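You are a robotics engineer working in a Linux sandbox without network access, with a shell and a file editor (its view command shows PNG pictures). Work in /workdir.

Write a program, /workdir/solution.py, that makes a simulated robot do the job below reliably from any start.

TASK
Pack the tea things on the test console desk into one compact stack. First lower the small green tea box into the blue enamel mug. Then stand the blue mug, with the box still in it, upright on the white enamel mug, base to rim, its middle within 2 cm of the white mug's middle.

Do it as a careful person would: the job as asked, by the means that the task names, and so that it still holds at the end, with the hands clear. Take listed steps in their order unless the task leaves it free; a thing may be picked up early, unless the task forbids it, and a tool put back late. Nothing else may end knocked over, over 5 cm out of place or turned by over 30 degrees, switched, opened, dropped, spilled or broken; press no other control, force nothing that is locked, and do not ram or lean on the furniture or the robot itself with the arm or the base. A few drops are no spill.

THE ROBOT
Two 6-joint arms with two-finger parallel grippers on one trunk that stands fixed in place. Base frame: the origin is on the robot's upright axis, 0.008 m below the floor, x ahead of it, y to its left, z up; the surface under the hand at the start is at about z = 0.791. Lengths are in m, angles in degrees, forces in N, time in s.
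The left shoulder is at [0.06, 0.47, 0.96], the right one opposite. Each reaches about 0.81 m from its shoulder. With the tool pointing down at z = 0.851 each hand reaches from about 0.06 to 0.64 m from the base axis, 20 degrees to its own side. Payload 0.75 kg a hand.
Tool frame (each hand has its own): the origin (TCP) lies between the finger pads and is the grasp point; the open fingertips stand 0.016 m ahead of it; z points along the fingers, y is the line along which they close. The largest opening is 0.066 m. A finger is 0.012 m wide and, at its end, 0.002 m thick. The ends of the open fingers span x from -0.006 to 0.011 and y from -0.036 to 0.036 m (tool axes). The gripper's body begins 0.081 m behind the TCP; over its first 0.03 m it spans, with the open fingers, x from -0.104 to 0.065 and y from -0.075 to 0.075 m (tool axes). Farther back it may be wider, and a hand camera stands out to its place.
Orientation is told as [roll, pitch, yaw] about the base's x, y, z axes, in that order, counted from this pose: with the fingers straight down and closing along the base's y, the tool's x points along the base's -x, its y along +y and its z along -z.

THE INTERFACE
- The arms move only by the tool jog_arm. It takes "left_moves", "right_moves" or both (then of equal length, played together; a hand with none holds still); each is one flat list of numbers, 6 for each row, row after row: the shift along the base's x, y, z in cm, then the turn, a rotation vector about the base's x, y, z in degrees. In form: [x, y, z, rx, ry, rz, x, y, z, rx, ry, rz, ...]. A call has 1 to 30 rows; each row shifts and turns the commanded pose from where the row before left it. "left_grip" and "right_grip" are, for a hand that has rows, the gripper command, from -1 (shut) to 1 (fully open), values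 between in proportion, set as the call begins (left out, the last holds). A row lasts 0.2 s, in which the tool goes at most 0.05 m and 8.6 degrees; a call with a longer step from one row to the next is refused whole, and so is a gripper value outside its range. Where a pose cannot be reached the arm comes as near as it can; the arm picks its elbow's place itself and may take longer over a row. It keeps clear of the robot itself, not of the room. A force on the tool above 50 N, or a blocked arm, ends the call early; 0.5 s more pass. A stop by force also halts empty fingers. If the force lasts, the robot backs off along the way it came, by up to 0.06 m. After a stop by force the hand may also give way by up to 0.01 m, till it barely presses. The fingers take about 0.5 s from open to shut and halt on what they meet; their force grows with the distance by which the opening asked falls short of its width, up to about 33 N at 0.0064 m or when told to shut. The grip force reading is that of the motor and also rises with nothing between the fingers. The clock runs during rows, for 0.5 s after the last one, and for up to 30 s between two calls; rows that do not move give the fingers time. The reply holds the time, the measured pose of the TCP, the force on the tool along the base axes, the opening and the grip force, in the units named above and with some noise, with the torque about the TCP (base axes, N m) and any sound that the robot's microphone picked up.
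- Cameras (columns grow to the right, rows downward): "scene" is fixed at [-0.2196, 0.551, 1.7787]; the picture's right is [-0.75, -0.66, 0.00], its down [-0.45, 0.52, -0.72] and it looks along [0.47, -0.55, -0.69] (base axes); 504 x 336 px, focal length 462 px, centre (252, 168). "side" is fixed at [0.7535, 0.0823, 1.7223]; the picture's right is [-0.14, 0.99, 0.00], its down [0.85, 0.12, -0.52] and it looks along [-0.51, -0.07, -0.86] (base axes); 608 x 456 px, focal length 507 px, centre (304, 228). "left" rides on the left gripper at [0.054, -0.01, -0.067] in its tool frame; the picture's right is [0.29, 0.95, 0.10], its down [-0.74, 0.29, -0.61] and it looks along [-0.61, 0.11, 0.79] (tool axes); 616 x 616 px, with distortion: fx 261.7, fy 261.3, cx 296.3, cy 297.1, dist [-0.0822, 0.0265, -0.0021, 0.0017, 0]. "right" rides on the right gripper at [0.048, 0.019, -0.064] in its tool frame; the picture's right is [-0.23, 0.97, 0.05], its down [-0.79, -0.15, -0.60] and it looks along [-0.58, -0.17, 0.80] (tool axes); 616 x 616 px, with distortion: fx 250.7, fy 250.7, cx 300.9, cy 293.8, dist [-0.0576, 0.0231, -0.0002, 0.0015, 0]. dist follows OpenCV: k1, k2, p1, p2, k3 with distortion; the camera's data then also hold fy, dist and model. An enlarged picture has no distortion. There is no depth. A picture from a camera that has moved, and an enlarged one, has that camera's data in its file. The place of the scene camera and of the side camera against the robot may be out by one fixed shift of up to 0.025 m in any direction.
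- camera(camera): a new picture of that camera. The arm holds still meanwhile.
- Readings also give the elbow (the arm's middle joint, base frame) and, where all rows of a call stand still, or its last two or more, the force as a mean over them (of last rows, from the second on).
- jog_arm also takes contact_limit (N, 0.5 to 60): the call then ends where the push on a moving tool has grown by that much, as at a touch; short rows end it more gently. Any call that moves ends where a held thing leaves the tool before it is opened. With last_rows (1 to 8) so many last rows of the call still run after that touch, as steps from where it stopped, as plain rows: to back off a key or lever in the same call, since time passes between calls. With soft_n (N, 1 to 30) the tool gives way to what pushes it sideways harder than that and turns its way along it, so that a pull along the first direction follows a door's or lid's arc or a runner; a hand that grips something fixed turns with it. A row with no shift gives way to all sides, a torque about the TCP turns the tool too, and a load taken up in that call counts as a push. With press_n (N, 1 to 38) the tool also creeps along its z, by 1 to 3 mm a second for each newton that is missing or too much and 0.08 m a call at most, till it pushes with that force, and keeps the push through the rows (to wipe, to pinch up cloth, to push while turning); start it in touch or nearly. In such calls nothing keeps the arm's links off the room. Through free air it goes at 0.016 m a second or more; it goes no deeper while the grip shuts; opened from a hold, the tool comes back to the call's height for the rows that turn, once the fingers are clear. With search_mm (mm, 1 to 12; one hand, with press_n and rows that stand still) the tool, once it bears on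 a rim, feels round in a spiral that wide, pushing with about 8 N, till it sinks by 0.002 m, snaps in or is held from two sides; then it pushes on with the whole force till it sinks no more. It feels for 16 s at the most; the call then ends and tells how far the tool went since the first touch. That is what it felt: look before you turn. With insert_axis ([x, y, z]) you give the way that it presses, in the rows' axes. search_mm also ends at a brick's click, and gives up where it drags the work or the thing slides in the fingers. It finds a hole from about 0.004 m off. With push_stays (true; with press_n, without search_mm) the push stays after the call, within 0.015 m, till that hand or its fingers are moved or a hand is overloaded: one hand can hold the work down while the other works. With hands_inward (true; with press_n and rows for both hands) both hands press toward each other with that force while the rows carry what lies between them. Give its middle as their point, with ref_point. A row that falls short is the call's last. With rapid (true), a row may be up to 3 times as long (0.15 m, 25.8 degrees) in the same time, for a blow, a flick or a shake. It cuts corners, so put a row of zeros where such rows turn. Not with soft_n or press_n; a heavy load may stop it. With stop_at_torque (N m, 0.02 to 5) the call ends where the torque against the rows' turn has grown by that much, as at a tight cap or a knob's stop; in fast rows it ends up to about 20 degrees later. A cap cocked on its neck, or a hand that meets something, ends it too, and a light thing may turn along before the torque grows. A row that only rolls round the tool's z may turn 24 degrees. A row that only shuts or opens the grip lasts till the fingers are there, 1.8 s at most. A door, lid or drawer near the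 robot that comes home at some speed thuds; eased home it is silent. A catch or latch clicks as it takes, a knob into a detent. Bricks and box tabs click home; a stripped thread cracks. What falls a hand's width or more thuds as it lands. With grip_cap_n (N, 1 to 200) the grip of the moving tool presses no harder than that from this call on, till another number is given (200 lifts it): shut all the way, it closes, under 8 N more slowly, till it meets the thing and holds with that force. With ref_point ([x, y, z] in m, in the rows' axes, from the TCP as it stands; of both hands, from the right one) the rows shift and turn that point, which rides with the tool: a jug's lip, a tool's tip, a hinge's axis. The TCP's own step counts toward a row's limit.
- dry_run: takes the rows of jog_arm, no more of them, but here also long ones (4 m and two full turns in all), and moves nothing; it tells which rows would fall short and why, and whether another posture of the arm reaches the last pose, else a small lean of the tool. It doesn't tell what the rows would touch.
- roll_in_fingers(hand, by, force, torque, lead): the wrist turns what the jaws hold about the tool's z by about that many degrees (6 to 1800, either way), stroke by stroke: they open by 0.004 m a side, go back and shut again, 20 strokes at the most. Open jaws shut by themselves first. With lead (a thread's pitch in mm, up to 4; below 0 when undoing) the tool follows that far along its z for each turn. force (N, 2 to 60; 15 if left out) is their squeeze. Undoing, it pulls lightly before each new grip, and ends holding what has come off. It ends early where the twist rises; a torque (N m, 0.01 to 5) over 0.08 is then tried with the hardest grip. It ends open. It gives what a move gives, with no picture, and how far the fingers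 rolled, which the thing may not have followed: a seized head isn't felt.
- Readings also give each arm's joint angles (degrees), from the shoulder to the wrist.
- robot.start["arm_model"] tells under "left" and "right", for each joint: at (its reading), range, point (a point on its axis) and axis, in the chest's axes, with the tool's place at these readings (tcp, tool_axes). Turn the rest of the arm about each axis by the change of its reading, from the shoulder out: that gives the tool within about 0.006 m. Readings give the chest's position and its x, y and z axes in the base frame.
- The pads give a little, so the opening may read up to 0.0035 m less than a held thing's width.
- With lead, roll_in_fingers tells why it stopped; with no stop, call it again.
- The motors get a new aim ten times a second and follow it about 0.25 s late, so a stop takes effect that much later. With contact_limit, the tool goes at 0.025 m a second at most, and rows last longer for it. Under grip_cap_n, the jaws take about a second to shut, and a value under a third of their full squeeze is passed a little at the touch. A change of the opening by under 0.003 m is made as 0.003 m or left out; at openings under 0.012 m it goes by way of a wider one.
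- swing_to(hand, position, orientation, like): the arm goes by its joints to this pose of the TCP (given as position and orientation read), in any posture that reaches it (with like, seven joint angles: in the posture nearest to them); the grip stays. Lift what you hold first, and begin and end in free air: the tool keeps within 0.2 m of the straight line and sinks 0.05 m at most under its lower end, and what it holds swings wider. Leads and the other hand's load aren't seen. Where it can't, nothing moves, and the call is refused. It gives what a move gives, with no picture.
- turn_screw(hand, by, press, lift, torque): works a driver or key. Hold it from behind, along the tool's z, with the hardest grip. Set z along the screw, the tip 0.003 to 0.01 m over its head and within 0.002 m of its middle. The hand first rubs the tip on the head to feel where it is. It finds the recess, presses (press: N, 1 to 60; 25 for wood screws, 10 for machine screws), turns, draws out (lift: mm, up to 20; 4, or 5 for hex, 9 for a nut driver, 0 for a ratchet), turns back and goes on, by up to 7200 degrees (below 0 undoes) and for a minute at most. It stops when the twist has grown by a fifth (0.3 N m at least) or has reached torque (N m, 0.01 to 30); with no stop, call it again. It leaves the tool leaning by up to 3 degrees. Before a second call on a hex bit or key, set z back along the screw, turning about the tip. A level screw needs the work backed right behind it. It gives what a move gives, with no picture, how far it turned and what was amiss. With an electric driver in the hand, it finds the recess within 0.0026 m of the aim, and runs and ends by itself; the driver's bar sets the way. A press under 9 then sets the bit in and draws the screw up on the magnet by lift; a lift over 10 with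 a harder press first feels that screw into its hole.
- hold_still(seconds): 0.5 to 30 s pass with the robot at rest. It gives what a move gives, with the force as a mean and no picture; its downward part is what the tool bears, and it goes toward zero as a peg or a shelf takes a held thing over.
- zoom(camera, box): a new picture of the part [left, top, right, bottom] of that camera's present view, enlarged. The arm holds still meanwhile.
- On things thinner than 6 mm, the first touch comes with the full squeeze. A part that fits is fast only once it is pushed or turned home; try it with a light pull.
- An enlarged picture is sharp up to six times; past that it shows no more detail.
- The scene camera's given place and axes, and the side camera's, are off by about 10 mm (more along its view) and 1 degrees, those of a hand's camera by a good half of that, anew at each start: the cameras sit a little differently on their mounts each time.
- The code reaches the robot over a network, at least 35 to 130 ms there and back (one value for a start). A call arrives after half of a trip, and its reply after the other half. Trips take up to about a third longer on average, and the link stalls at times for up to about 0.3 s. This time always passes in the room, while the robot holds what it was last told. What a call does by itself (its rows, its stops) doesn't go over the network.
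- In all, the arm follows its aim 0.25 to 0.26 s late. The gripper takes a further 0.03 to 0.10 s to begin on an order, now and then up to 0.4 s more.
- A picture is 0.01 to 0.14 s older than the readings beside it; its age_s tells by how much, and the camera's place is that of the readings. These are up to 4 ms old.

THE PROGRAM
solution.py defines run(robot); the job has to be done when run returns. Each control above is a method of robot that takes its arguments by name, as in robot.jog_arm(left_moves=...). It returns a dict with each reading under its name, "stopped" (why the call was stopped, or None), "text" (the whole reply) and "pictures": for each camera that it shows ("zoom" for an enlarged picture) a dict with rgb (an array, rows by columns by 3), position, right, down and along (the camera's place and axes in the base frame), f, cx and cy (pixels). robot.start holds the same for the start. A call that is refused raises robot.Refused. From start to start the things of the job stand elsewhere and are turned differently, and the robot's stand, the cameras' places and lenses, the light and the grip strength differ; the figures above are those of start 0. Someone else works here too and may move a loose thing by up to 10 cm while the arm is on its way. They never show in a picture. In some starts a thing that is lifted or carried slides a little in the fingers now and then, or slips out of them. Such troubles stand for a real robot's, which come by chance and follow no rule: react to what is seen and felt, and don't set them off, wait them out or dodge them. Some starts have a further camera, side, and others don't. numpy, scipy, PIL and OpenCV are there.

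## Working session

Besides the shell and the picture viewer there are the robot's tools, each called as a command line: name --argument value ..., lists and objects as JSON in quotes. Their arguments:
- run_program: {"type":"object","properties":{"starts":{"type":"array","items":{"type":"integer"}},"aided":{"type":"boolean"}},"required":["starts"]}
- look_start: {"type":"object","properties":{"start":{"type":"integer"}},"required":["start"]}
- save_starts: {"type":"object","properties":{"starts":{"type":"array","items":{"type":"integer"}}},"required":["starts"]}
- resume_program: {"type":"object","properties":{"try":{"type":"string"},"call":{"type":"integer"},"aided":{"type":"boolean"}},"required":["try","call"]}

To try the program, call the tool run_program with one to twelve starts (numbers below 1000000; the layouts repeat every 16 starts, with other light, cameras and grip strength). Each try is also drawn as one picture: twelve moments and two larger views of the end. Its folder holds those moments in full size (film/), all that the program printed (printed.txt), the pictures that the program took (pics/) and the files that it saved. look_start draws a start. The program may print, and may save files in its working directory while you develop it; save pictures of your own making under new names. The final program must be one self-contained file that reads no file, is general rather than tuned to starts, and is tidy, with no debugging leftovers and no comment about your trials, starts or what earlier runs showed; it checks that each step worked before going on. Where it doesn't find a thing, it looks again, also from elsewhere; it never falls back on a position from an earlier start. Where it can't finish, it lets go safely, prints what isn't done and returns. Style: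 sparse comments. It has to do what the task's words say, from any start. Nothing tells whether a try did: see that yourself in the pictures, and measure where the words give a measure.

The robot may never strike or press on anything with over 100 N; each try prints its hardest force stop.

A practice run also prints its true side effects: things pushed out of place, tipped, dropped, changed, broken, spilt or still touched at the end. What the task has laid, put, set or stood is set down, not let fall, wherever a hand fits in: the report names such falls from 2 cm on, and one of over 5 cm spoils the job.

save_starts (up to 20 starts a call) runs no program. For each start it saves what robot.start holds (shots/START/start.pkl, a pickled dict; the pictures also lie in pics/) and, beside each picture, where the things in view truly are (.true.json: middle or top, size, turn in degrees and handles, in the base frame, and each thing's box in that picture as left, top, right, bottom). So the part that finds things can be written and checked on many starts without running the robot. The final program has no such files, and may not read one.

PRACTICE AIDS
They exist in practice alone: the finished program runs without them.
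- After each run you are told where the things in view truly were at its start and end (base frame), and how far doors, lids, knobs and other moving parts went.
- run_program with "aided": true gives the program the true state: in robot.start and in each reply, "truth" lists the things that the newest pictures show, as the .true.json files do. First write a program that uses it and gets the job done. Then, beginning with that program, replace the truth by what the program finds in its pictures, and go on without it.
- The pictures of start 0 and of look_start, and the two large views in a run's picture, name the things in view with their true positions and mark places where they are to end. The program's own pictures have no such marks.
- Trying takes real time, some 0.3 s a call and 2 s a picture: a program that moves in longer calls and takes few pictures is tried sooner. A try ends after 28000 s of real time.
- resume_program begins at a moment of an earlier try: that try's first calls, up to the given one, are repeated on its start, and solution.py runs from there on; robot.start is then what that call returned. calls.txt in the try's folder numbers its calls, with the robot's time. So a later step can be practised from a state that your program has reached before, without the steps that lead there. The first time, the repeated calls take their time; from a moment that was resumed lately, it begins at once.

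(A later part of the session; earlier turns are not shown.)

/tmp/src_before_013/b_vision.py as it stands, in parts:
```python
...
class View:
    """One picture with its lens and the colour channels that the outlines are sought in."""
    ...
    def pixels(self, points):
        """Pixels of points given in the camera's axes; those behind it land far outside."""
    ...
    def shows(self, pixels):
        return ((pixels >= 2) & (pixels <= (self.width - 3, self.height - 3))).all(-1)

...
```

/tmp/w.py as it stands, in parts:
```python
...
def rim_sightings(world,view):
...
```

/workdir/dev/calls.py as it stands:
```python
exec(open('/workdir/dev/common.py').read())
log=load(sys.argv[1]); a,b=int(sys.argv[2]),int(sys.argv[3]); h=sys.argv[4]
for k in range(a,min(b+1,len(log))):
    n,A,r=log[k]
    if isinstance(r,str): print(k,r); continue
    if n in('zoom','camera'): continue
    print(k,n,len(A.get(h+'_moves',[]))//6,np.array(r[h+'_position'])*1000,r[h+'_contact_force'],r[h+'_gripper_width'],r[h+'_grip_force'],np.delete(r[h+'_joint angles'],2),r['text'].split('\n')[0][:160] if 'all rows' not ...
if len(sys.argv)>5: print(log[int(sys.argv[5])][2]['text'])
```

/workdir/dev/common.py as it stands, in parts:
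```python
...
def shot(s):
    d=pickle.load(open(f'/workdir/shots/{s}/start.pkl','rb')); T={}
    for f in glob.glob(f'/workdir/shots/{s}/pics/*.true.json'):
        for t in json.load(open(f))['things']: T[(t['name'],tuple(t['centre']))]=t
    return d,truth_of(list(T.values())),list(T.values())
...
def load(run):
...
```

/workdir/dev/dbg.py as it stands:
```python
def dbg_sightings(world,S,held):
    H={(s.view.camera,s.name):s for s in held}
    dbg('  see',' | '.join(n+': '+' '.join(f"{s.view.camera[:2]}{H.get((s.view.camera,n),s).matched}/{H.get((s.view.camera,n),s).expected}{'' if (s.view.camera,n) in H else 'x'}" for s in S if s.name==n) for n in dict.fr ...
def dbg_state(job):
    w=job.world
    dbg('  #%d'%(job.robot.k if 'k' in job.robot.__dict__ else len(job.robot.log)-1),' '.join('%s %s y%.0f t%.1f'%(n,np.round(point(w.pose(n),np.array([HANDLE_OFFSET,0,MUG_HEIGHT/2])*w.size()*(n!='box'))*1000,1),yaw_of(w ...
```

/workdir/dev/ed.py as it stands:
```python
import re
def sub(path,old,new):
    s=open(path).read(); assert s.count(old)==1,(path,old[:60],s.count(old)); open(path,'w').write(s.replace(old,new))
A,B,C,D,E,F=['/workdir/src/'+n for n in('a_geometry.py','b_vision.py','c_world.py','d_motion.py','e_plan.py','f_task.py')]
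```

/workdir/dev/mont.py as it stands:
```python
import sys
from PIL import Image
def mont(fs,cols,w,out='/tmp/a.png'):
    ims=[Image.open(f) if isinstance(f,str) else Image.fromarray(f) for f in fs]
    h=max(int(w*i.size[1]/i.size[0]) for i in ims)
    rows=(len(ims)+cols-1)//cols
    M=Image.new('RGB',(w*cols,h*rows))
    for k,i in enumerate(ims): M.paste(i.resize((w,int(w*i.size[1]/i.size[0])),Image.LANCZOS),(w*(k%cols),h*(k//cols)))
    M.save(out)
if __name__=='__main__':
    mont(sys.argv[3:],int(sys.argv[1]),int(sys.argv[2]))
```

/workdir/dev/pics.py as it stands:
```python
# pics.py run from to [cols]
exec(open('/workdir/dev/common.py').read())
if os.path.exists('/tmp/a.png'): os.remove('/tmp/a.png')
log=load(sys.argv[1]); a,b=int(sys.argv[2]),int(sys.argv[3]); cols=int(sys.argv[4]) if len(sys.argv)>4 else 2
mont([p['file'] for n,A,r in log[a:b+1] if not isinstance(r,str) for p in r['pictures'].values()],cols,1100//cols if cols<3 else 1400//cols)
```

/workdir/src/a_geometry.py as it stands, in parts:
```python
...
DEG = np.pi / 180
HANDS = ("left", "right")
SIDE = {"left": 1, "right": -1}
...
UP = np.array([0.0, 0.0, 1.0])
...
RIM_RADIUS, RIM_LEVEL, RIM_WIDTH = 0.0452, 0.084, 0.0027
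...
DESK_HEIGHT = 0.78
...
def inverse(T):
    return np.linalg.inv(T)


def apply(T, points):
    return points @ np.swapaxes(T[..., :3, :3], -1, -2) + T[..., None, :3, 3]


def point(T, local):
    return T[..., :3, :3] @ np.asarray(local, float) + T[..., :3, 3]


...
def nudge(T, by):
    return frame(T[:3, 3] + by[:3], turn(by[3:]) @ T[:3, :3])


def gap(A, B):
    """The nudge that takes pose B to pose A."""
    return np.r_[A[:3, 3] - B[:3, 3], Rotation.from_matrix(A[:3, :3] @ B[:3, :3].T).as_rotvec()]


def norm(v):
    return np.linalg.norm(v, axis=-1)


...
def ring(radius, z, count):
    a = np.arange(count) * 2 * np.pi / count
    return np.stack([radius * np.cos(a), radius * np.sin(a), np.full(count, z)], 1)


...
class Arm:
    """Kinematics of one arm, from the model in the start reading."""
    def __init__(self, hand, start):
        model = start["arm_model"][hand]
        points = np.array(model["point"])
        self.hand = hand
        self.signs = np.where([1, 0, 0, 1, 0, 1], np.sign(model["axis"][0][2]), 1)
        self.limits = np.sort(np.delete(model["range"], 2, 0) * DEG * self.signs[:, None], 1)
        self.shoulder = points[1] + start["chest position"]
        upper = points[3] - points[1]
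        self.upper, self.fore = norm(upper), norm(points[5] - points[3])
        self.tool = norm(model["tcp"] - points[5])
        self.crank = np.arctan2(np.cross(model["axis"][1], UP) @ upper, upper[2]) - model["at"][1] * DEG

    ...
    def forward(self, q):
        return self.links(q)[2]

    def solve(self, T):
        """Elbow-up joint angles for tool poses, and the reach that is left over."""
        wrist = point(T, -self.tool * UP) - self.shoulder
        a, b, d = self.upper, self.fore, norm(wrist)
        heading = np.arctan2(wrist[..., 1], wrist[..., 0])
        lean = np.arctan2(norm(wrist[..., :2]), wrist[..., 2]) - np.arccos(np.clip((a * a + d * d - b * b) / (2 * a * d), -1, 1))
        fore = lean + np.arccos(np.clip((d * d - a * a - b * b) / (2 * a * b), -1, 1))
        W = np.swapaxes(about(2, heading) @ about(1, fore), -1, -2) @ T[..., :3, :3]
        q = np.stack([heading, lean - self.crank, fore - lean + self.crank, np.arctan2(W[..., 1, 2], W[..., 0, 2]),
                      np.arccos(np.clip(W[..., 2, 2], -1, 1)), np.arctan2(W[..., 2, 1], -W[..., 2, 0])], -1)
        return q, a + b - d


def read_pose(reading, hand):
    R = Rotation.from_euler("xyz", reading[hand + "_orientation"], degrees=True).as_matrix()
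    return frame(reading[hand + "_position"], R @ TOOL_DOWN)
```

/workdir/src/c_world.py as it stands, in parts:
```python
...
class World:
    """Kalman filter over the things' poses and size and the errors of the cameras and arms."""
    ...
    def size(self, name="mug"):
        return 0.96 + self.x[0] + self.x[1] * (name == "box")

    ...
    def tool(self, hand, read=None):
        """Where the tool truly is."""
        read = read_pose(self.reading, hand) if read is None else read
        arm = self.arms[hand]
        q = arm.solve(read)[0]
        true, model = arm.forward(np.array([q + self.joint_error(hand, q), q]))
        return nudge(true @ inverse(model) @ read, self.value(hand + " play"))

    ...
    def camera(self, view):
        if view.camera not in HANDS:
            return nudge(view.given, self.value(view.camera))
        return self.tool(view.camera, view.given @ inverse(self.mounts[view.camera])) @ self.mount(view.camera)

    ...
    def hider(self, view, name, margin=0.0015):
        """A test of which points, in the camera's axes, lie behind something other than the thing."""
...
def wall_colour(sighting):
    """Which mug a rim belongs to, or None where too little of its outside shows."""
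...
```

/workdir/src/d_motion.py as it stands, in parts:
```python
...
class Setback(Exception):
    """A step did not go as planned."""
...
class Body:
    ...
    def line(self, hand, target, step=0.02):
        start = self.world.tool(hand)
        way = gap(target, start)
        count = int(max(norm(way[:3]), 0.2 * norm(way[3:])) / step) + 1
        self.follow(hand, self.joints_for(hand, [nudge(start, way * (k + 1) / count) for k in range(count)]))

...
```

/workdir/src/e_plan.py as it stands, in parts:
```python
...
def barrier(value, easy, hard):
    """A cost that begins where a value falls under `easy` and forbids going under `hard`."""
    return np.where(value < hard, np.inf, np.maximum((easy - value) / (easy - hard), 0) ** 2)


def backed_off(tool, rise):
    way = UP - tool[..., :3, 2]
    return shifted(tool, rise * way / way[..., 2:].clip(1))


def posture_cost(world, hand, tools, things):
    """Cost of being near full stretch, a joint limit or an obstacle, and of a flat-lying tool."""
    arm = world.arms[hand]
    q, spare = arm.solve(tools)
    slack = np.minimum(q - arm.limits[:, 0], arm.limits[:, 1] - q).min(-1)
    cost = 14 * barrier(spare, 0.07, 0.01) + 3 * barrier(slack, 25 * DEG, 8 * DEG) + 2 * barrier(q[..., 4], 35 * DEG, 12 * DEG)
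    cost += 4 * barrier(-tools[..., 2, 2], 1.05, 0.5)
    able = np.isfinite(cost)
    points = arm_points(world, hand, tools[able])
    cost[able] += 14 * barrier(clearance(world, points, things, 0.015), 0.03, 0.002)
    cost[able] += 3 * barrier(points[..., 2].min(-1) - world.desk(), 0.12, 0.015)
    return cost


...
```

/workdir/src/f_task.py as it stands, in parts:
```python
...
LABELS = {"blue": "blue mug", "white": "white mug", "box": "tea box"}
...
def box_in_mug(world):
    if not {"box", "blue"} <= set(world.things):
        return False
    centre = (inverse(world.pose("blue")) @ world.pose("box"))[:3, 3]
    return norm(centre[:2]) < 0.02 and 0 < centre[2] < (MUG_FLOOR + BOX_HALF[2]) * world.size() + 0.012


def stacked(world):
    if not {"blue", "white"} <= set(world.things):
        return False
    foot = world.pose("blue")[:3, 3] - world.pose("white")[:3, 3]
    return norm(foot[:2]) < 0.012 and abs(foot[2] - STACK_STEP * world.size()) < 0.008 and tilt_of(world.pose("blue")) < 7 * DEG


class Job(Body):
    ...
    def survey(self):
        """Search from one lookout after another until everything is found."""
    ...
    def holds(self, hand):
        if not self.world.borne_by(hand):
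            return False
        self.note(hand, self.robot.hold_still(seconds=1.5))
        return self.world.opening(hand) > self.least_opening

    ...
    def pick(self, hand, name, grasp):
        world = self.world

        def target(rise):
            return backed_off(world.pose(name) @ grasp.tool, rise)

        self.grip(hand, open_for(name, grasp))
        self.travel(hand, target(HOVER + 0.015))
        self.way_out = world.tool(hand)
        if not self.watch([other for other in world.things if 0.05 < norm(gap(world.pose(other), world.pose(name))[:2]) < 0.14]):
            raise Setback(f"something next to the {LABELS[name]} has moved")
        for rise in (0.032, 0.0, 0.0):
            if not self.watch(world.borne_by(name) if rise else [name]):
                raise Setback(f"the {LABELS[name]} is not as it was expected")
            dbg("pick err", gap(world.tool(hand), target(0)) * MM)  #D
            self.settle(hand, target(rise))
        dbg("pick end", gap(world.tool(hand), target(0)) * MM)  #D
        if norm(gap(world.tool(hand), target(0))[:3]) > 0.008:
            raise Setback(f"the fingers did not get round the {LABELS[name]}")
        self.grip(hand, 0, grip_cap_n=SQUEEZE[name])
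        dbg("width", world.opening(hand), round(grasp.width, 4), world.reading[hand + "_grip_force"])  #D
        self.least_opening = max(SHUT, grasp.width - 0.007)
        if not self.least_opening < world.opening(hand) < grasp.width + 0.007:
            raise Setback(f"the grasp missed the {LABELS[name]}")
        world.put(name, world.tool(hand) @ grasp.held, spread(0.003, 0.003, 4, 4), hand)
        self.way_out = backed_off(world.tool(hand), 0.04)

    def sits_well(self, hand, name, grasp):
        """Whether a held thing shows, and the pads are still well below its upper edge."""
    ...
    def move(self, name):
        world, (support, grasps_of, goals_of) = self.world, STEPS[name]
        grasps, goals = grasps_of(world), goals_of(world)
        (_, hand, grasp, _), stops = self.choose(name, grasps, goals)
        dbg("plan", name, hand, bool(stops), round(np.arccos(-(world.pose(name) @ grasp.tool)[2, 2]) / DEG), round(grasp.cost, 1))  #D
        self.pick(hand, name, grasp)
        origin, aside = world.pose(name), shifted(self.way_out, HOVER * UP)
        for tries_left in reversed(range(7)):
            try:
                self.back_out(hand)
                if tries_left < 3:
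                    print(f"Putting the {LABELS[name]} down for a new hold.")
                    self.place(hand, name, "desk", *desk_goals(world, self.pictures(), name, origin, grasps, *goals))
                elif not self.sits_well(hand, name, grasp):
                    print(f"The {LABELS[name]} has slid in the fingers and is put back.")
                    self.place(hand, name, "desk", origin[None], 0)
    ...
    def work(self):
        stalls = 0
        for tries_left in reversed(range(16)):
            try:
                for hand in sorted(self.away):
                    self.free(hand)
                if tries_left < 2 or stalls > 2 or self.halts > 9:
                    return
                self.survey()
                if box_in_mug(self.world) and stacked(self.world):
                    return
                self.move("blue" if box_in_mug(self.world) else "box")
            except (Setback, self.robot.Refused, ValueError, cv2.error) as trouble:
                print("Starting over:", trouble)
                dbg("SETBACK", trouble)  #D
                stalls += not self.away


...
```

View /tmp/a.png

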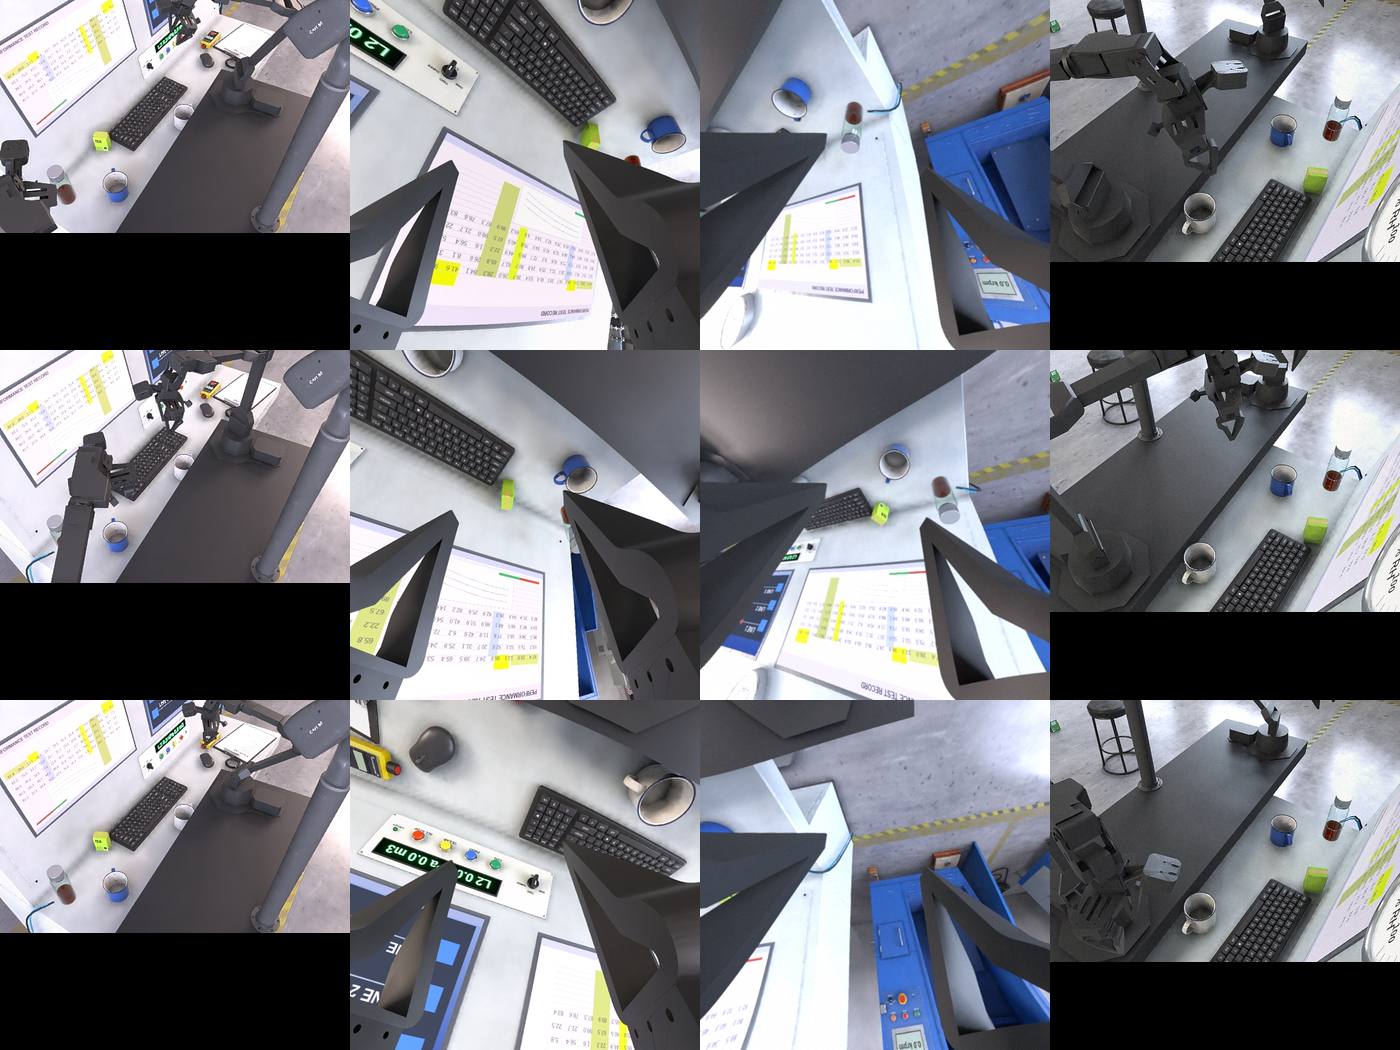

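```bash
cd /workdir && export OMP_NUM_THREADS=1; cat > dev/lifts.py <<'E'
exec(open('/workdir/dev/common.py').read())
rows=[]
for f in sorted(glob.glob('runs/0*/log.pkl')):
    if f<'runs/007': continue
    log=[x for x in pickle.load(open(f,'rb')) if not isinstance(x[2],str)]
    for k,(n,A,r) in enumerate(log[:-6]):
        if A.get('grip_cap_n')==200:
            h='left' if 'left_moves' in A else 'right'; p=np.array(r[h+'_position']); R=norm(p[:2]-(.06,.47*SIDE[h]))
            seq=[]
            for n2,A2,r2 in log[k+1:k+6]:
                if n2!='jog_arm' or r2[h+'_gripper_width']<.0012: break
                seq.append(f"{(r2[h+'_position'][2]-p[2])*1000:3.0f}mm/{r2[h+'_contact_force'][2]:.0f}z/{norm(r2[h+'_contact_force']):.0f}N")
            if seq: rows.append((R,f"{f.split('/')[1]:14s} {h[0]} R{R:.2f} q{np.delete(r[h+'_joint angles'],2)[[1,2,4]].round()} "+' '.join(seq)))
for R,l in sorted(rows)[::-1][:34]: print(l)
print([round(float(r[0]),2) for r in sorted(rows)])
E
python3 dev/lifts.py; python3 dev/calls.py 017_start209 167 167 right 167 | cut -c1-250; ls runs/017_start209/film
```

```text
013_start23    r R0.68 q[46. 63. 26.]  22mm/-6z/27N  25mm/-7z/23N  34mm/-4z/29N
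008_start1     r R0.68 q[46. 64. 27.]  16mm/-9z/31N  21mm/-10z/25N  29mm/-12z/17N  34mm/-12z/17N  37mm/-15z/15N
017_start209   r R0.67 q[45. 66. 24.]   6mm/-16z/46N   6mm/-22z/29N   7mm/-24z/37N   8mm/-26z/35N   7mm/-1z/5N
010_start103   r R0.67 q[45. 65. 28.]  31mm/-8z/28N  36mm/-12z/12N
014_start33    r R0.67 q[45. 66. 28.]  31mm/-7z/28N  36mm/-10z/14N
010_start100   r R0.67 q[48. 58. 38.]  35mm/-6z/27N
015_start33    r R0.67 q[48. 56. 40.]  30mm/-7z/25N  37mm/-10z/11N
008_start4     r R0.67 q[48. 58. 38.]  35mm/-6z/28N
013_start20    r R0.67 q[48. 58. 38.]  30mm/-7z/28N  38mm/-7z/19N
007_start7     r R0.66 q[51. 48. 54.]  39mm/-1z/32N
014_start32    r R0.65 q[53. 52. 56.]  34mm/-8z/32N  36mm/-11z/11N
014_start24    r R0.64 q[52. 67. 31.]  36mm/-9z/26N
017_start209   r R0.64 q[41. 68. 36.]   5mm/-0z/3N
014_start34    r R0.63 q[54. 63. 36.]  31mm/-8z/26N  38mm/-8z/17N
007_start13    l R0.63 q[57. 56. 48.]  47mm/-7z/22N 312mm/4z/11N 308mm/8z/11N 308mm/3z/3N
007_start10    r R0.62 q[52. 56. 54.]  55mm/-8z/8N 276mm/5z/11N 252mm/7z/8N 252mm/4z/4N
011_start16    r R0.62 q[42. 67. 46.]  37mm/-4z/27N
008_start0     r R0.62 q[42. 68. 45.]  33mm/-6z/28N  37mm/-10z/13N
010_start102   r R0.61 q[53. 61. 51.]  31mm/-8z/26N  36mm/-8z/28N
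011_start16    r R0.61 q[42. 67. 46.]  22mm/-6z/20N  26mm/-4z/27N  34mm/-5z/14N
007_start7     r R0.61 q[47. 52. 66.]  28mm/-13z/13N
013_start17    r R0.61 q[40. 67. 48.]  32mm/-11z/11N  38mm/-2z/29N
007_start5     r R0.61 q[49. 67. 49.]  49mm/-6z/21N 263mm/7z/11N 262mm/4z/7N
008_start11    r R0.59 q[40. 66. 56.]  34mm/-12z/12N  41mm/-6z/13N
010_start104   r R0.59 q[55. 58. 62.]  28mm/-11z/31N  34mm/-11z/11N  41mm/-9z/21N
009_start8     r R0.59 q[55. 59. 61.]  23mm/-10z/24N  29mm/-9z/9N  37mm/-8z/14N
008_start11    r R0.59 q[40. 66. 56.]  27mm/-12z/12N  38mm/-9z/9N
010_start105   r R0.59 q[46. 64. 60.]  32mm/-13z/13N  37mm/-7z/29N
008_start9     r R0.59 q[45. 65. 58.]  36mm/-11z/11N
011_start21    r R0.59 q[42. 70. 51.]  33mm/-13z/13N  39mm/-9z/13N
014_start32    r R0.59 q[45. 61. 65.]  35mm/-11z/11N
010_start107   r R0.58 q[40. 66. 58.]  24mm/-12z/12N  34mm/-8z/12N
007_start3     r R0.58 q[55. 60. 57.]  30mm/-11z/20N
010_start101   r R0.58 q[47. 69. 52.]  31mm/-12z/13N  39mm/-9z/16N
[0.22, 0.22, 0.23, 0.23, 0.23, 0.23, 0.23, 0.23, 0.23, 0.23, 0.23, 0.23, 0.23, 0.23, 0.23, 0.35, 0.39, 0.4, 0.4, 0.41, 0.41, 0.42, 0.44, 0.47, 0.48, 0.48, 0.5, 0.5, 0.5, 0.51, 0.52, 0.52, 0.52, 0.52, 0.53, 0.55, 0.55, 0.56, 0.56, 0.56, 0.56, 0.56, 0.56, 0.57, 0.57, 0.57, 0.58, 0.58, 0.58, 0.58, 0.58, 0.58, 0.58, 0.59, 0.59, 0.59, 0.59, 0.59, 0.59, 0.59, 0.59, 0.61, 0.61, 0.61, 0.61, 0.61, 0.62, 0.62, 0.62, 0.63, 0.63, 0.64, 0.64, 0.65, 0.66, 0.67, 0.67, 0.67, 0.67, 0.67, 0.67, 0.67, 0.68, 0.68]
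167 jog_arm 4 [354.5 114.5 889.9] [-3.1, -3.5, -1.2] 0.0048 32.9 [63.7 41.  70.4 -3.4 26.8  8.8] time: 194.3
time: 194.3
left_position: [0.247, 0.2827, 1.097]
left_orientation: [-0.1, -43.3, -44.7]
left_contact_force: [1.6, 1.9, 0.5]
left_ft_torque: [-0.07, 0.12, -0.04]
left_gripper_width: 0.0659
left_grip_force: 0.1
left_joint angles: [45.3, -45.2, 0.0, 129.7, -0.4, 52.3, 0.6]
left_elbow: [-0.0601, 0.591, 1.214]
right_position: [0.3545, 0.1145, 0.8899]
right_orientation: [3.7, -41.8, 55.9]
right_contact_force: [-3.1, -3.5, -1.2]
right_ft_torque: [0.32, -0.1, 0.06]
right_gripper_width: 0.0048
right_grip_force: 32.9
right_joint angles: [63.7, 41.0, 0.0, 70.4, -3.4, 26.8, 8.8]
right_elbow: [0.1669, -0.2529, 1.1481]
right joints allow a turn about the tool's z of: [160.0, -180.0]
chest position: [0.0002, 0.0, 0.96]
chest axes: [[1.0, 0.0, -0.0001], [0.0, 1.0, 0.0], [0.0001, 0.0, 1.0]]
stops so far: 1, the hardest at 50 N
stopped in row 3 (right hand): the force on the tool passed its limit at 50 N (the readings are from after the stop); the commanded pose is now the measured one
00_0s.png
01_24s.png
02_50s.png
03_76s.png
04_104s.png
05_125s.png
06_159s.png
07_179s.png
08_223s.png
09_272s.png
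10_314s.png
11_388s.png
```

```bash
cd /workdir && export OMP_NUM_THREADS=1; cat > dev/torq.py <<'E'
exec(open('/workdir/dev/common.py').read())
np.set_printoptions(precision=1,suppress=True,linewidth=220,sign=' ',floatmode='fixed')
log=pickle.load(open(f'runs/{sys.argv[1]}/log.pkl','rb')); h=sys.argv[4]; arm=Arm(h,log[0][2]); cmd=read_pose(log[0][2],h)
a,b=sys.argv[2:4]
if a=='g': a=[k for k,x in enumerate(log) if x[1].get('grip_cap_n')==200][-1]; b=a+int(b)
for k,(n,A,r) in enumerate(log):
    if isinstance(r,str): continue
    if n=='swing_to' and A['hand']==h: cmd=read_pose({h+'_position':A['position'],h+'_orientation':A['orientation']},h)
    for row in np.reshape(A.get(h+'_moves',[]),(-1,6)): cmd=nudge(cmd,row*([.01]*3+[DEG]*3))
    if int(a)<=k<=int(b) and n not in('zoom','camera'):
        q=arm.solve(read_pose(r,h))[0]; J=np.array([gap(arm.forward(q+1e-6*e),arm.forward(q))/1e-6 for e in np.eye(6)])
        print(k,n[:4],'q',q/DEG,'cmd-q',(arm.solve(cmd)[0]-q)/DEG,'tau',J@np.r_[r[h+'_contact_force'],r[h+'_ft_torque']],'S' if r['stopped'] else '')
E
python3 dev/torq.py 017_start209 161 171 right; echo; python3 dev/torq.py 017_start209 189 193 right; echo; python3 dev/torq.py 008_start1 g 6 right; echo; python3 dev/torq.py 014_start33 g 3 right; echo; python3 dev/torq.py 013_start23 g 4 right;  python3 dev/pics.py 017_start209 156 161 2
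```

```text
162 jog_ q [63.6 44.7 66.2 -4.3 24.2  9.2] cmd-q [-0.1 -0.4 -1.0 -0.3  0.1  0.9] tau [ 0.0 -1.4  2.2 -0.3  1.9 -0.2] 
163 jog_ q [63.8 41.1 70.2 -3.7 26.8  8.7] cmd-q [ 0.1 -5.6 -0.1 -0.0 -0.1 -0.2] tau [ 0.6  6.8 -5.2  0.1 -4.8  0.0] 
164 jog_ q [63.7 41.0 70.4 -4.0 26.9  9.2] cmd-q [-0.1 -6.0 -1.1  0.0 -0.5 -0.4] tau [-0.1 12.5  3.6  0.3 -0.3  0.2] 
165 jog_ q [63.7 40.9 70.5 -3.4 26.5  8.7] cmd-q [-0.0 -6.5 -1.3 -0.4 -0.3 -0.3] tau [ 0.8 13.5  2.4  0.3 -1.0  0.1] 
166 jog_ q [63.8 41.0 70.0 -3.4 27.2  8.6] cmd-q [-0.1 -7.1 -1.1 -0.8 -0.6 -0.1] tau [ 0.9 15.4  4.7  0.4 -0.3  0.2] 
167 jog_ q [63.7 41.0 70.4 -3.4 26.8  8.9] cmd-q [-0.1 -7.4 -0.3 -1.2 -0.7 -0.3] tau [ 0.8  0.8  1.3  0.2  0.5 -0.0] S
168 swin q [63.8 40.9 70.4 -3.8 26.8  9.3] cmd-q [-0.1 -3.0 -0.7 -0.1 -0.5 -0.7] tau [-0.2  4.8  2.0  0.2  0.4  0.2] 
169 hold q [63.8 40.9 70.4 -3.7 26.8  9.1] cmd-q [-0.1 -3.0 -0.7 -0.3 -0.5 -0.5] tau [ 0.1  5.2  2.1  0.1  0.4  0.1] 
170 jog_ q [63.8 40.9 70.0 -4.1 26.8  9.0] cmd-q [-0.2 -7.4 -1.0 -0.5 -0.7 -0.5] tau [ 0.3 15.5  4.1  0.5 -0.6  0.3] 
171 jog_ q [63.7 40.9 70.0 -3.7 26.7  9.0] cmd-q [-0.1 -7.8  0.1 -0.5 -0.7 -0.6] tau [ 0.4  0.6  0.2  0.2 -0.1  0.1] S

189 jog_ q [63.7 40.9 70.7 -4.0 25.4  9.0] cmd-q [-0.1 -2.9 -0.3 -0.2 -0.6 -0.1] tau [ 0.1  2.5 -2.5  0.2 -1.8  0.2] 
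190 jog_ q [63.7 40.9 70.6 -4.1 25.0  8.9] cmd-q [-0.1 -2.9 -0.2 -0.1 -0.2 -0.1] tau [-0.2  2.0 -3.3  0.0 -2.2  0.1] 
191 jog_ q [63.7 35.7 67.1 -2.8 32.1  6.7] cmd-q [-0.1 -2.8 -1.0 -0.2  0.1  0.4] tau [ 0.3  5.8  4.2  0.0  1.3 -0.1] 
192 jog_ q [63.7 36.8 67.1 -3.3 32.5  7.7] cmd-q [-0.1 -0.4 -0.7  0.4  0.1 -0.1] tau [ 0.6  0.2  3.8  0.0  2.5 -0.1] 
193 jog_ q [63.6 37.5 67.1 -2.6 32.7  7.3] cmd-q [-0.1 -0.5 -0.7  0.0 -0.1  0.2] tau [ 0.2  1.4  5.7  0.1  3.4  0.0] 

116 jog_ q [ 61.8  45.7  63.6  12.2  27.3 -12.6] cmd-q [-0.1 -0.4 -0.4  0.7 -0.5 -0.3] tau [ 1.2  0.4  4.7 -0.1  2.9  0.0] 
117 jog_ q [ 61.6  41.4  67.6  12.3  29.9 -12.4] cmd-q [-0.2 -4.1 -0.1 -0.5 -0.1 -0.0] tau [-0.4  4.0 -3.8  0.3 -3.6  0.2] 
118 jog_ q [ 61.6  40.9  67.6  11.3  29.7 -11.8] cmd-q [-0.0 -4.1 -0.3 -0.0 -0.6 -0.4] tau [-0.4  5.4 -1.2  0.1 -1.9  0.1] 
119 jog_ q [ 61.6  40.2  67.7  11.7  29.7 -12.0] cmd-q [-0.1 -4.0 -0.7  0.0 -0.4 -0.5] tau [-0.5  7.0  1.9  0.1 -0.4  0.2] 
120 jog_ q [ 61.5  39.7  67.7  12.2  29.9 -12.6] cmd-q [ 0.0 -4.1 -0.9 -0.6 -0.3 -0.0] tau [ 0.6  7.0  2.0  0.1 -0.2  0.1] 
121 jog_ q [ 61.5  39.4  67.8  12.0  29.6 -12.6] cmd-q [ 0.1 -4.1 -1.0 -0.5 -0.5  0.3] tau [ 0.3  9.7  5.9  0.0  1.8  0.2] 

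277 jog_ q [ 60.2  44.8  65.7  23.5  27.7 -28.4] cmd-q [-0.2 -3.6  0.5  2.2 -1.3 -1.9] tau [ 0.1  0.7 -0.4 -0.1 -0.4 -0.1] 
278 jog_ q [ 59.8  39.2  69.6  22.6  30.0 -27.5] cmd-q [-0.3 -4.4  0.6  1.4 -0.7 -1.5] tau [-0.8  3.1 -3.7  0.3 -3.3  0.1] 
279 jog_ q [ 59.8  38.6  69.6  22.2  30.7 -27.1] cmd-q [-0.3 -4.3  0.1  1.6 -1.2 -1.7] tau [-0.3  6.2  1.8 -0.1 -0.4  0.1] 

317 jog_ q [71.2 45.6 63.2  2.4 26.2 -6.7] cmd-q [ 0.0 -1.1 -1.0  1.7  0.2 -1.2] tau [ 0.2  0.8  3.2 -0.3  1.8 -0.2] 
318 jog_ q [71.1 40.8 67.1  2.5 28.6 -6.8] cmd-q [-0.2 -2.8 -0.1  0.7  0.2 -0.9] tau [-0.1  2.2 -4.1  0.1 -3.4  0.1] 
319 jog_ q [71.1 40.2 67.3  1.9 29.1 -6.1] cmd-q [ 0.0 -2.8 -0.1  1.0 -0.3 -1.3] tau [-0.5  3.1 -2.7  0.1 -2.7  0.1] 
320 jog_ q [71.0 39.6 67.2  2.3 28.9 -6.6] cmd-q [ 0.0 -2.8 -0.2  0.9 -0.2 -1.1] tau [ 0.3  1.8 -4.7  0.1 -3.2 -0.0] 
```

View /tmp/a.png

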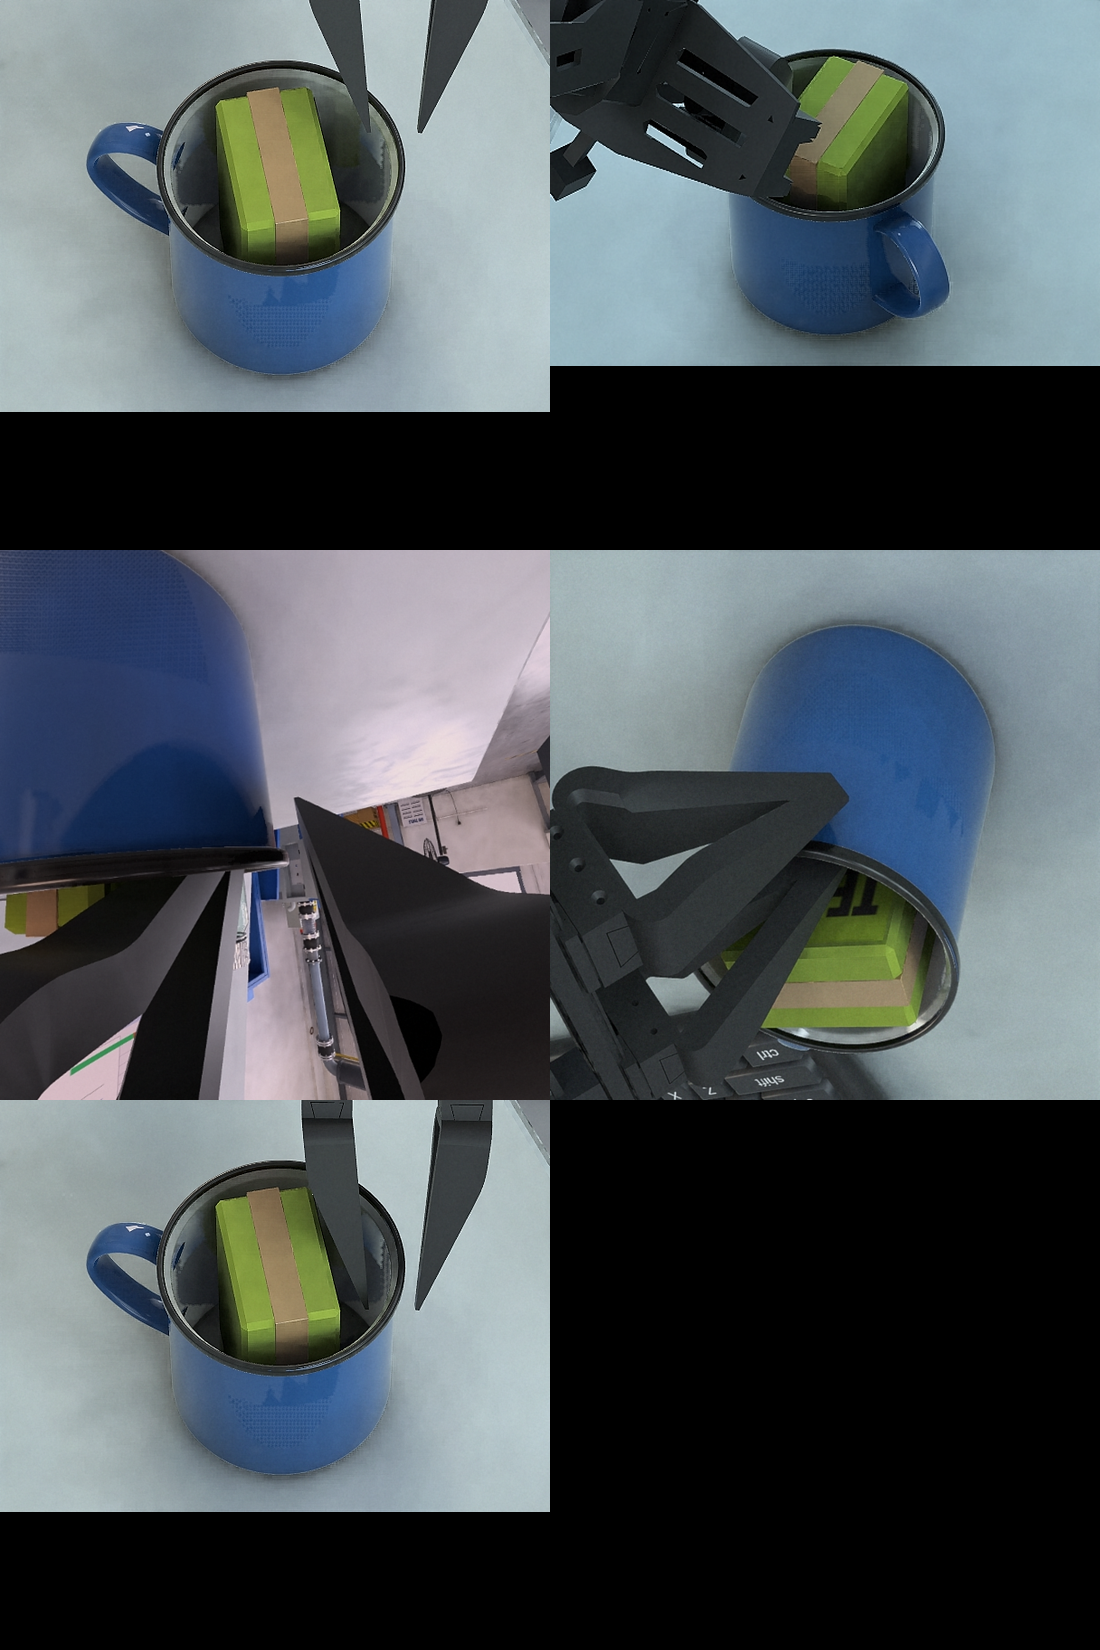

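```bash
cd /workdir && export OMP_NUM_THREADS=1; python3 - <<'E'
exec(open('/workdir/dev/ed.py').read())
sub(A,'''    def solve(self, T):''','''    def reach(self, T):
        """How far out from the shoulder the hand's weight hangs."""
        return norm((point(T, -self.tool / 2 * UP) - self.shoulder)[..., :2])

    def solve(self, T):''')
sub(A,'''        self.hand = hand
''','''        self.hand, self.easy_reach = hand, 0.56
''')
sub(E,'''    cost += 4 * barrier(-tools[..., 2, 2], 1.05, 0.5)
''','''    cost += 4 * barrier(-tools[..., 2, 2], 1.05, 0.5) + 2000 * (arm.reach(tools) - arm.easy_reach).clip(0) ** 2
''')
sub(F,'''        self.way_out = backed_off(world.tool(hand), 0.04)

''','''
    def lift(self, hand, name):
        """Raise a held thing a little; an arm that can't is spared such a reach from then on."""
        world, arm = self.world, self.world.arms[hand]
        self.way_out = backed_off(world.tool(hand), 0.04)
        for _ in range(2):
            try:
                self.line(hand, self.way_out)
            except Setback:
                if not self.holds(hand):
                    raise
            if gap(self.way_out, world.tool(hand))[2] < 0.025:
                return
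        arm.easy_reach = min(arm.easy_reach, arm.reach(self.way_out) - 0.11)
        raise Setback(f"the {hand} arm can't lift the {LABELS[name]} this far out")

''')
sub(F,'''        self.pick(hand, name, grasp)
''','''        self.pick(hand, name, grasp)
        self.lift(hand, name)
''')
sub(F,'''                if tries_left < 2 or stalls > 2 or self.halts > 9:
                    return
                self.survey()
                if box_in_mug(self.world) and stacked(self.world):
                    return
''','''                if stalls > 2:
                    return
                self.survey()
                if box_in_mug(self.world) and stacked(self.world) or tries_left < 2 or self.halts > 14:
                    return
''')
E
ls dev
```

```text
bench.py
calls.py
carve.py
cases
common.py
dbg.py
ed.py
err.pkl
err1.py
err2.py
err3.py
err4.py
exp1.py
fing.py
fing2.py
fing3.py
fing4.py
flasksim.py
force.py
g8.py
harvest.py
harvest2.py
harvest3.py
kin0.py
lag.py
lag2.py
layouts.pkl
layoutsim.py
lifts.py
logger.py
lyingsim.py
mont.py
panelsim.py
pics.py
plansim.py
refind.py
regain.py
replay.py
routedbg.py
scen_drop.py
scen_move.py
searchsim.py
sets
shape.py
torq.py
upto.py
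watches.pkl
```

save_starts --starts '[40,41,42,43,44,45,46,47,48,49,50,51,52,53,54,55,56,57,58,59]'

```text
shots/40: start.pkl, pics/000_scene.true.json, pics/000_right.true.json, pics/000_left.true.json, pics/000_side.true.json
shots/41: start.pkl, pics/000_scene.true.json, pics/000_right.true.json, pics/000_left.true.json, pics/000_side.true.json
shots/42: start.pkl, pics/000_scene.true.json, pics/000_right.true.json, pics/000_left.true.json, pics/000_side.true.json
shots/43: start.pkl, pics/000_scene.true.json, pics/000_right.true.json, pics/000_left.true.json, pics/000_side.true.json
shots/44: start.pkl, pics/000_scene.true.json, pics/000_right.true.json, pics/000_left.true.json, pics/000_side.true.json
shots/45: start.pkl, pics/000_scene.true.json, pics/000_right.true.json, pics/000_left.true.json, pics/000_side.true.json
shots/46: start.pkl, pics/000_scene.true.json, pics/000_right.true.json, pics/000_left.true.json, pics/000_side.true.json
shots/47: start.pkl, pics/000_scene.true.json, pics/000_right.true.json, pics/000_left.true.json, pics/000_side.true.json
shots/48: start.pkl, pics/000_scene.true.json, pics/000_right.true.json, pics/000_left.true.json, pics/000_side.true.json
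shots/49: start.pkl, pics/000_scene.true.json, pics/000_right.true.json, pics/000_left.true.json, pics/000_side.true.json
shots/50: start.pkl, pics/000_scene.true.json, pics/000_right.true.json, pics/000_left.true.json, pics/000_side.true.json
shots/51: start.pkl, pics/000_scene.true.json, pics/000_right.true.json, pics/000_left.true.json, pics/000_side.true.json
shots/52: start.pkl, pics/000_scene.true.json, pics/000_right.true.json, pics/000_left.true.json, pics/000_side.true.json
shots/53: start.pkl, pics/000_scene.true.json, pics/000_right.true.json, pics/000_left.true.json, pics/000_side.true.json
shots/54: start.pkl, pics/000_scene.true.json, pics/000_right.true.json, pics/000_left.true.json, pics/000_side.true.json
shots/55: start.pkl, pics/000_scene.true.json, pics/000_right.true.json, pics/000_left.true.json, pics/000_side.true.json
shots/56: start.pkl, pics/000_scene.true.json, pics/000_right.true.json, pics/000_left.true.json, pics/000_side.true.json
shots/57: start.pkl, pics/000_scene.true.json, pics/000_right.true.json, pics/000_left.true.json, pics/000_side.true.json
shots/58: start.pkl, pics/000_scene.true.json, pics/000_right.true.json, pics/000_left.true.json, pics/000_side.true.json
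shots/59: start.pkl, pics/000_scene.true.json, pics/000_right.true.json, pics/000_left.true.json, pics/000_side.true.json
```

save_starts --starts '[60,61,62,63,64,65,66,67,68,69,70,71,72,73,74,75,76,77,78,79]'

```text
shots/60: start.pkl, pics/000_scene.true.json, pics/000_right.true.json, pics/000_left.true.json, pics/000_side.true.json
shots/61: start.pkl, pics/000_scene.true.json, pics/000_right.true.json, pics/000_left.true.json, pics/000_side.true.json
shots/62: start.pkl, pics/000_scene.true.json, pics/000_right.true.json, pics/000_left.true.json, pics/000_side.true.json
shots/63: start.pkl, pics/000_scene.true.json, pics/000_right.true.json, pics/000_left.true.json, pics/000_side.true.json
shots/64: start.pkl, pics/000_scene.true.json, pics/000_right.true.json, pics/000_left.true.json, pics/000_side.true.json
shots/65: start.pkl, pics/000_scene.true.json, pics/000_right.true.json, pics/000_left.true.json, pics/000_side.true.json
shots/66: start.pkl, pics/000_scene.true.json, pics/000_right.true.json, pics/000_left.true.json, pics/000_side.true.json
shots/67: start.pkl, pics/000_scene.true.json, pics/000_right.true.json, pics/000_left.true.json, pics/000_side.true.json
shots/68: start.pkl, pics/000_scene.true.json, pics/000_right.true.json, pics/000_left.true.json, pics/000_side.true.json
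shots/69: start.pkl, pics/000_scene.true.json, pics/000_right.true.json, pics/000_left.true.json, pics/000_side.true.json
shots/70: start.pkl, pics/000_scene.true.json, pics/000_right.true.json, pics/000_left.true.json, pics/000_side.true.json
shots/71: start.pkl, pics/000_scene.true.json, pics/000_right.true.json, pics/000_left.true.json, pics/000_side.true.json
shots/72: start.pkl, pics/000_scene.true.json, pics/000_right.true.json, pics/000_left.true.json, pics/000_side.true.json
shots/73: start.pkl, pics/000_scene.true.json, pics/000_right.true.json, pics/000_left.true.json, pics/000_side.true.json
shots/74: start.pkl, pics/000_scene.true.json, pics/000_right.true.json, pics/000_left.true.json, pics/000_side.true.json
shots/75: start.pkl, pics/000_scene.true.json, pics/000_right.true.json, pics/000_left.true.json, pics/000_side.true.json
shots/76: start.pkl, pics/000_scene.true.json, pics/000_right.true.json, pics/000_left.true.json, pics/000_side.true.json
shots/77: start.pkl, pics/000_scene.true.json, pics/000_right.true.json, pics/000_left.true.json, pics/000_side.true.json
shots/78: start.pkl, pics/000_scene.true.json, pics/000_right.true.json, pics/000_left.true.json, pics/000_side.true.json
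shots/79: start.pkl, pics/000_scene.true.json, pics/000_right.true.json, pics/000_left.true.json, pics/000_side.true.json
```

```bash
cd /workdir && export OMP_NUM_THREADS=1; python3 - <<'E'
exec(open('/workdir/dev/common.py').read())
seen={}
for s in range(80):
    d,T,things=shot(s)
    for t in things:
        if any(k in t['name'] for k in('mug','tea box','flask','lid','test console','keyboard')): continue
        if t['size'][2]>.035 and 'blue' in T and 'box' in T:
            c=np.array(t['centre']); dist={n:norm((c-T[n][:3,3])[:2]) for n in('box','blue','white')}; n=min(dist,key=dist.get)
            if dist[n]<.33: seen.setdefault((s%16,t['name']),[]).append((s,c[:2],t['size'],n,round(dist[n],2)))
for k,v in sorted(seen.items()): print(k,len(v),*v[0][1:])
E
cat > dev/rings.py <<'E'
exec(open('/workdir/dev/common.py').read())
def one(s):
    d,T,_=shot(s); out=[]
    if 'white' not in T: return out
    w=World(d); w.x[0]=T['size']-.96; w.x[2]=T['desk']-DESK_HEIGHT*w.size()
    for c,p in d['pictures'].items():
        v=View(c,p); rims=[(S,f,wall_colour(S)) for S,f in rim_sightings(w,v)]
        for n in('blue','white'):
            P=apply(inverse(w.camera(v))@T[n],ring(RIM_RADIUS,RIM_LEVEL,30)*w.size()); vis=(v.shows(v.pixels(P))&~w.hider(v,'mug')(P)).mean()
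            hit=[r for r in rims if norm(r[1]-T[n][:3,3])<.075]
            if vis>.55: out.append((s,c,n,round(vis,1),hit[0][2] if hit else 'miss'))
        out+=[(s,c,'false',S.matched,col) for S,f,col in rims if min(norm(f-T[n][:3,3]) for n in('blue','white'))>.075]
    return out
if __name__=='__main__':
    from multiprocessing import Pool; import collections
    with Pool(2) as p: res=sum(p.map(one,range(80),1),[])
    for k,v in sorted(collections.Counter((n,c in HANDS,str(r)) for s,c,n,_,r in res).items()): print(k,v,end='; ')
    print(); print([(s,c,float(v)) for s,c,n,v,r in res if n=='white' and r=='miss']); print([x for x in res if x[2]=='false'])
E
time python3 dev/rings.py
```

```text
('blue', False, 'None') 6; ('blue', False, 'blue') 129; ('blue', False, 'miss') 22; ('blue', True, 'None') 30; ('blue', True, 'blue') 82; ('blue', True, 'miss') 7; ('false', False, 'None') 29; ('false', False, 'white') 33; ('false', True, 'None') 2; ('false', True, 'white') 13; ('white', False, 'None') 3; ('white', False, 'miss') 19; ('white', False, 'white') 130; ('white', True, 'None') 21; ('white', True, 'miss') 14; ('white', True, 'white') 47; 
[(3, 'left', 0.6), (5, 'scene', 0.7), (6, 'scene', 1.0), (7, 'right', 0.8), (9, 'side', 1.0), (12, 'left', 0.6), (18, 'side', 1.0), (20, 'side', 1.0), (23, 'right', 0.7), (26, 'right', 1.0), (28, 'side', 1.0), (29, 'scene', 1.0), (34, 'right', 1.0), (38, 'scene', 1.0), (39, 'right', 0.7), (40, 'scene', 1.0), (42, 'right', 1.0), (43, 'scene', 1.0), (45, 'side', 1.0), (47, 'side', 0.9), (48, 'right', 1.0), (48, 'left', 1.0), (53, 'side', 0.7), (55, 'right', 0.7), (56, 'scene', 1.0), (60, 'scene', 0.6), (60, 'right', 0.7), (71, 'right', 0.6), (72, 'scene', 1.0), (72, 'right', 0.7), (72, 'side', 1.0), (74, 'side', 1.0), (77, 'scene',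 1.0)]
[(0, 'side', 'false', 79, 'white'), (1, 'left', 'false', 62, 'white'), (2, 'scene', 'false', 58, None), (2, 'scene', 'false', 61, None), (4, 'side', 'false', 62, 'white'), (5, 'scene', 'false', 58, None), (6, 'scene', 'false', 59, None), (6, 'side', 'false', 87, 'white'), (7, 'right', 'false', 52, 'white'), (8, 'scene', 'false', 67, None), (9, 'left', 'false', 61, 'white'), (10, 'right', 'false', 84, 'white'), (12, 'side', 'false', 66, 'white'), (12, 'side', 'false', 58, None), (15, 'scene', 'false', 85, 'white'), (15, 'scene', 'false', 58, None), (16, 'left', 'false', 63, 'white'), (18, 'scene', 'false', 90, 'white'), (22, 'side', 'false', 63, None), (24, 'scene', 'false', 60, None), (26, 'right', 'false', 36, None), (27, 'scene', 'false', 60, 'white'), (28, 'scene', 'false', 58, None), (28, 'scene', 'false', 61, None), (29, 'scene', 'false', 59, 'white'), (29, 'scene', 'false', 58, 'white'), (33, 'scene', 'false', 62, None), (34, 'side', 'false', 47, 'white'), (34, 'side', 'false', 59, 'white'), (37, 'scene', 'false', 60, 'white'), (37, 'scene', 'false', 63, 'white'), (37, 'scene', 'false', 61, 'white'), (40, 'scene', 'false', 63, None), (40, 'scene', 'false', 58, None), (40, 'scene', 'false', 64, None), (41, 'scene', 'false', 59, None), (41, 'scene', 'false', 60, None), (41, 'left', 'false', 61, 'white'), (42, 'right', 'false', 38, None), (42, 'right', 'false', 59, 'white'), (47, 'scene', 'false', 90, 'white'), (48, 'side', 'false', 61, 'white'), (49, 'scene', 'false', 86, 'white'), (49, 'scene', 'false', 72, 'white'), (49, 'right', 'false', 73, 'white'), (49, 'side', 'false', 87, 'white'), (51, 'scene', 'false', 59, None), (51, 'side', 'false', 74, 'white'), (53, 'side', 'false', 61, None), (54, 'scene', 'false', 53, 'white'), (54, 'scene', 'false', 58, None),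 (54, 'scene', 'false', 45, None), (54, 'side', 'false', 58, 'white'), (57, 'side', 'false', 64, 'white'), (58, 'right', 'false', 87, 'white'), (59, 'left', 'false', 58, 'white'), (60, 'scene', 'false', 59, None), (61, 'side', 'false', 76, 'white'), (62, 'left', 'false', 58, 'white'), (62, 'side', 'false', 58, 'white'), (63, 'scene', 'false', 89, 'white'), (63, 'scene', 'false', 90, 'white'), (63, 'scene', 'false', 71, None), (63, 'side', 'false', 61, 'white'), (63, 'side', 'false', 63, None), (65, 'scene', 'false', 84, 'white'), (65, 'right', 'false', 66, 'white'), (66, 'scene', 'false', 58, 'white'), (67, 'scene', 'false', 89, 'white'), (73, 'left', 'false', 63, 'white'), (74, 'scene', 'false', 59, None), (74, 'scene', 'false', 58, None), (75, 'side', 'false', 67, 'white'), (76, 'scene', 'false', 43, None), (76, 'scene', 'false', 61, None), (78, 'side', 'false', 90, 'white'), (79, 'scene', 'false', 62, None)]Traceback (most recent call last):
  File "<stdin>", line 7, in <module>
KeyError: 'size'

real	0m31.048s
user	0m55.245s
sys	0m4.889s
```

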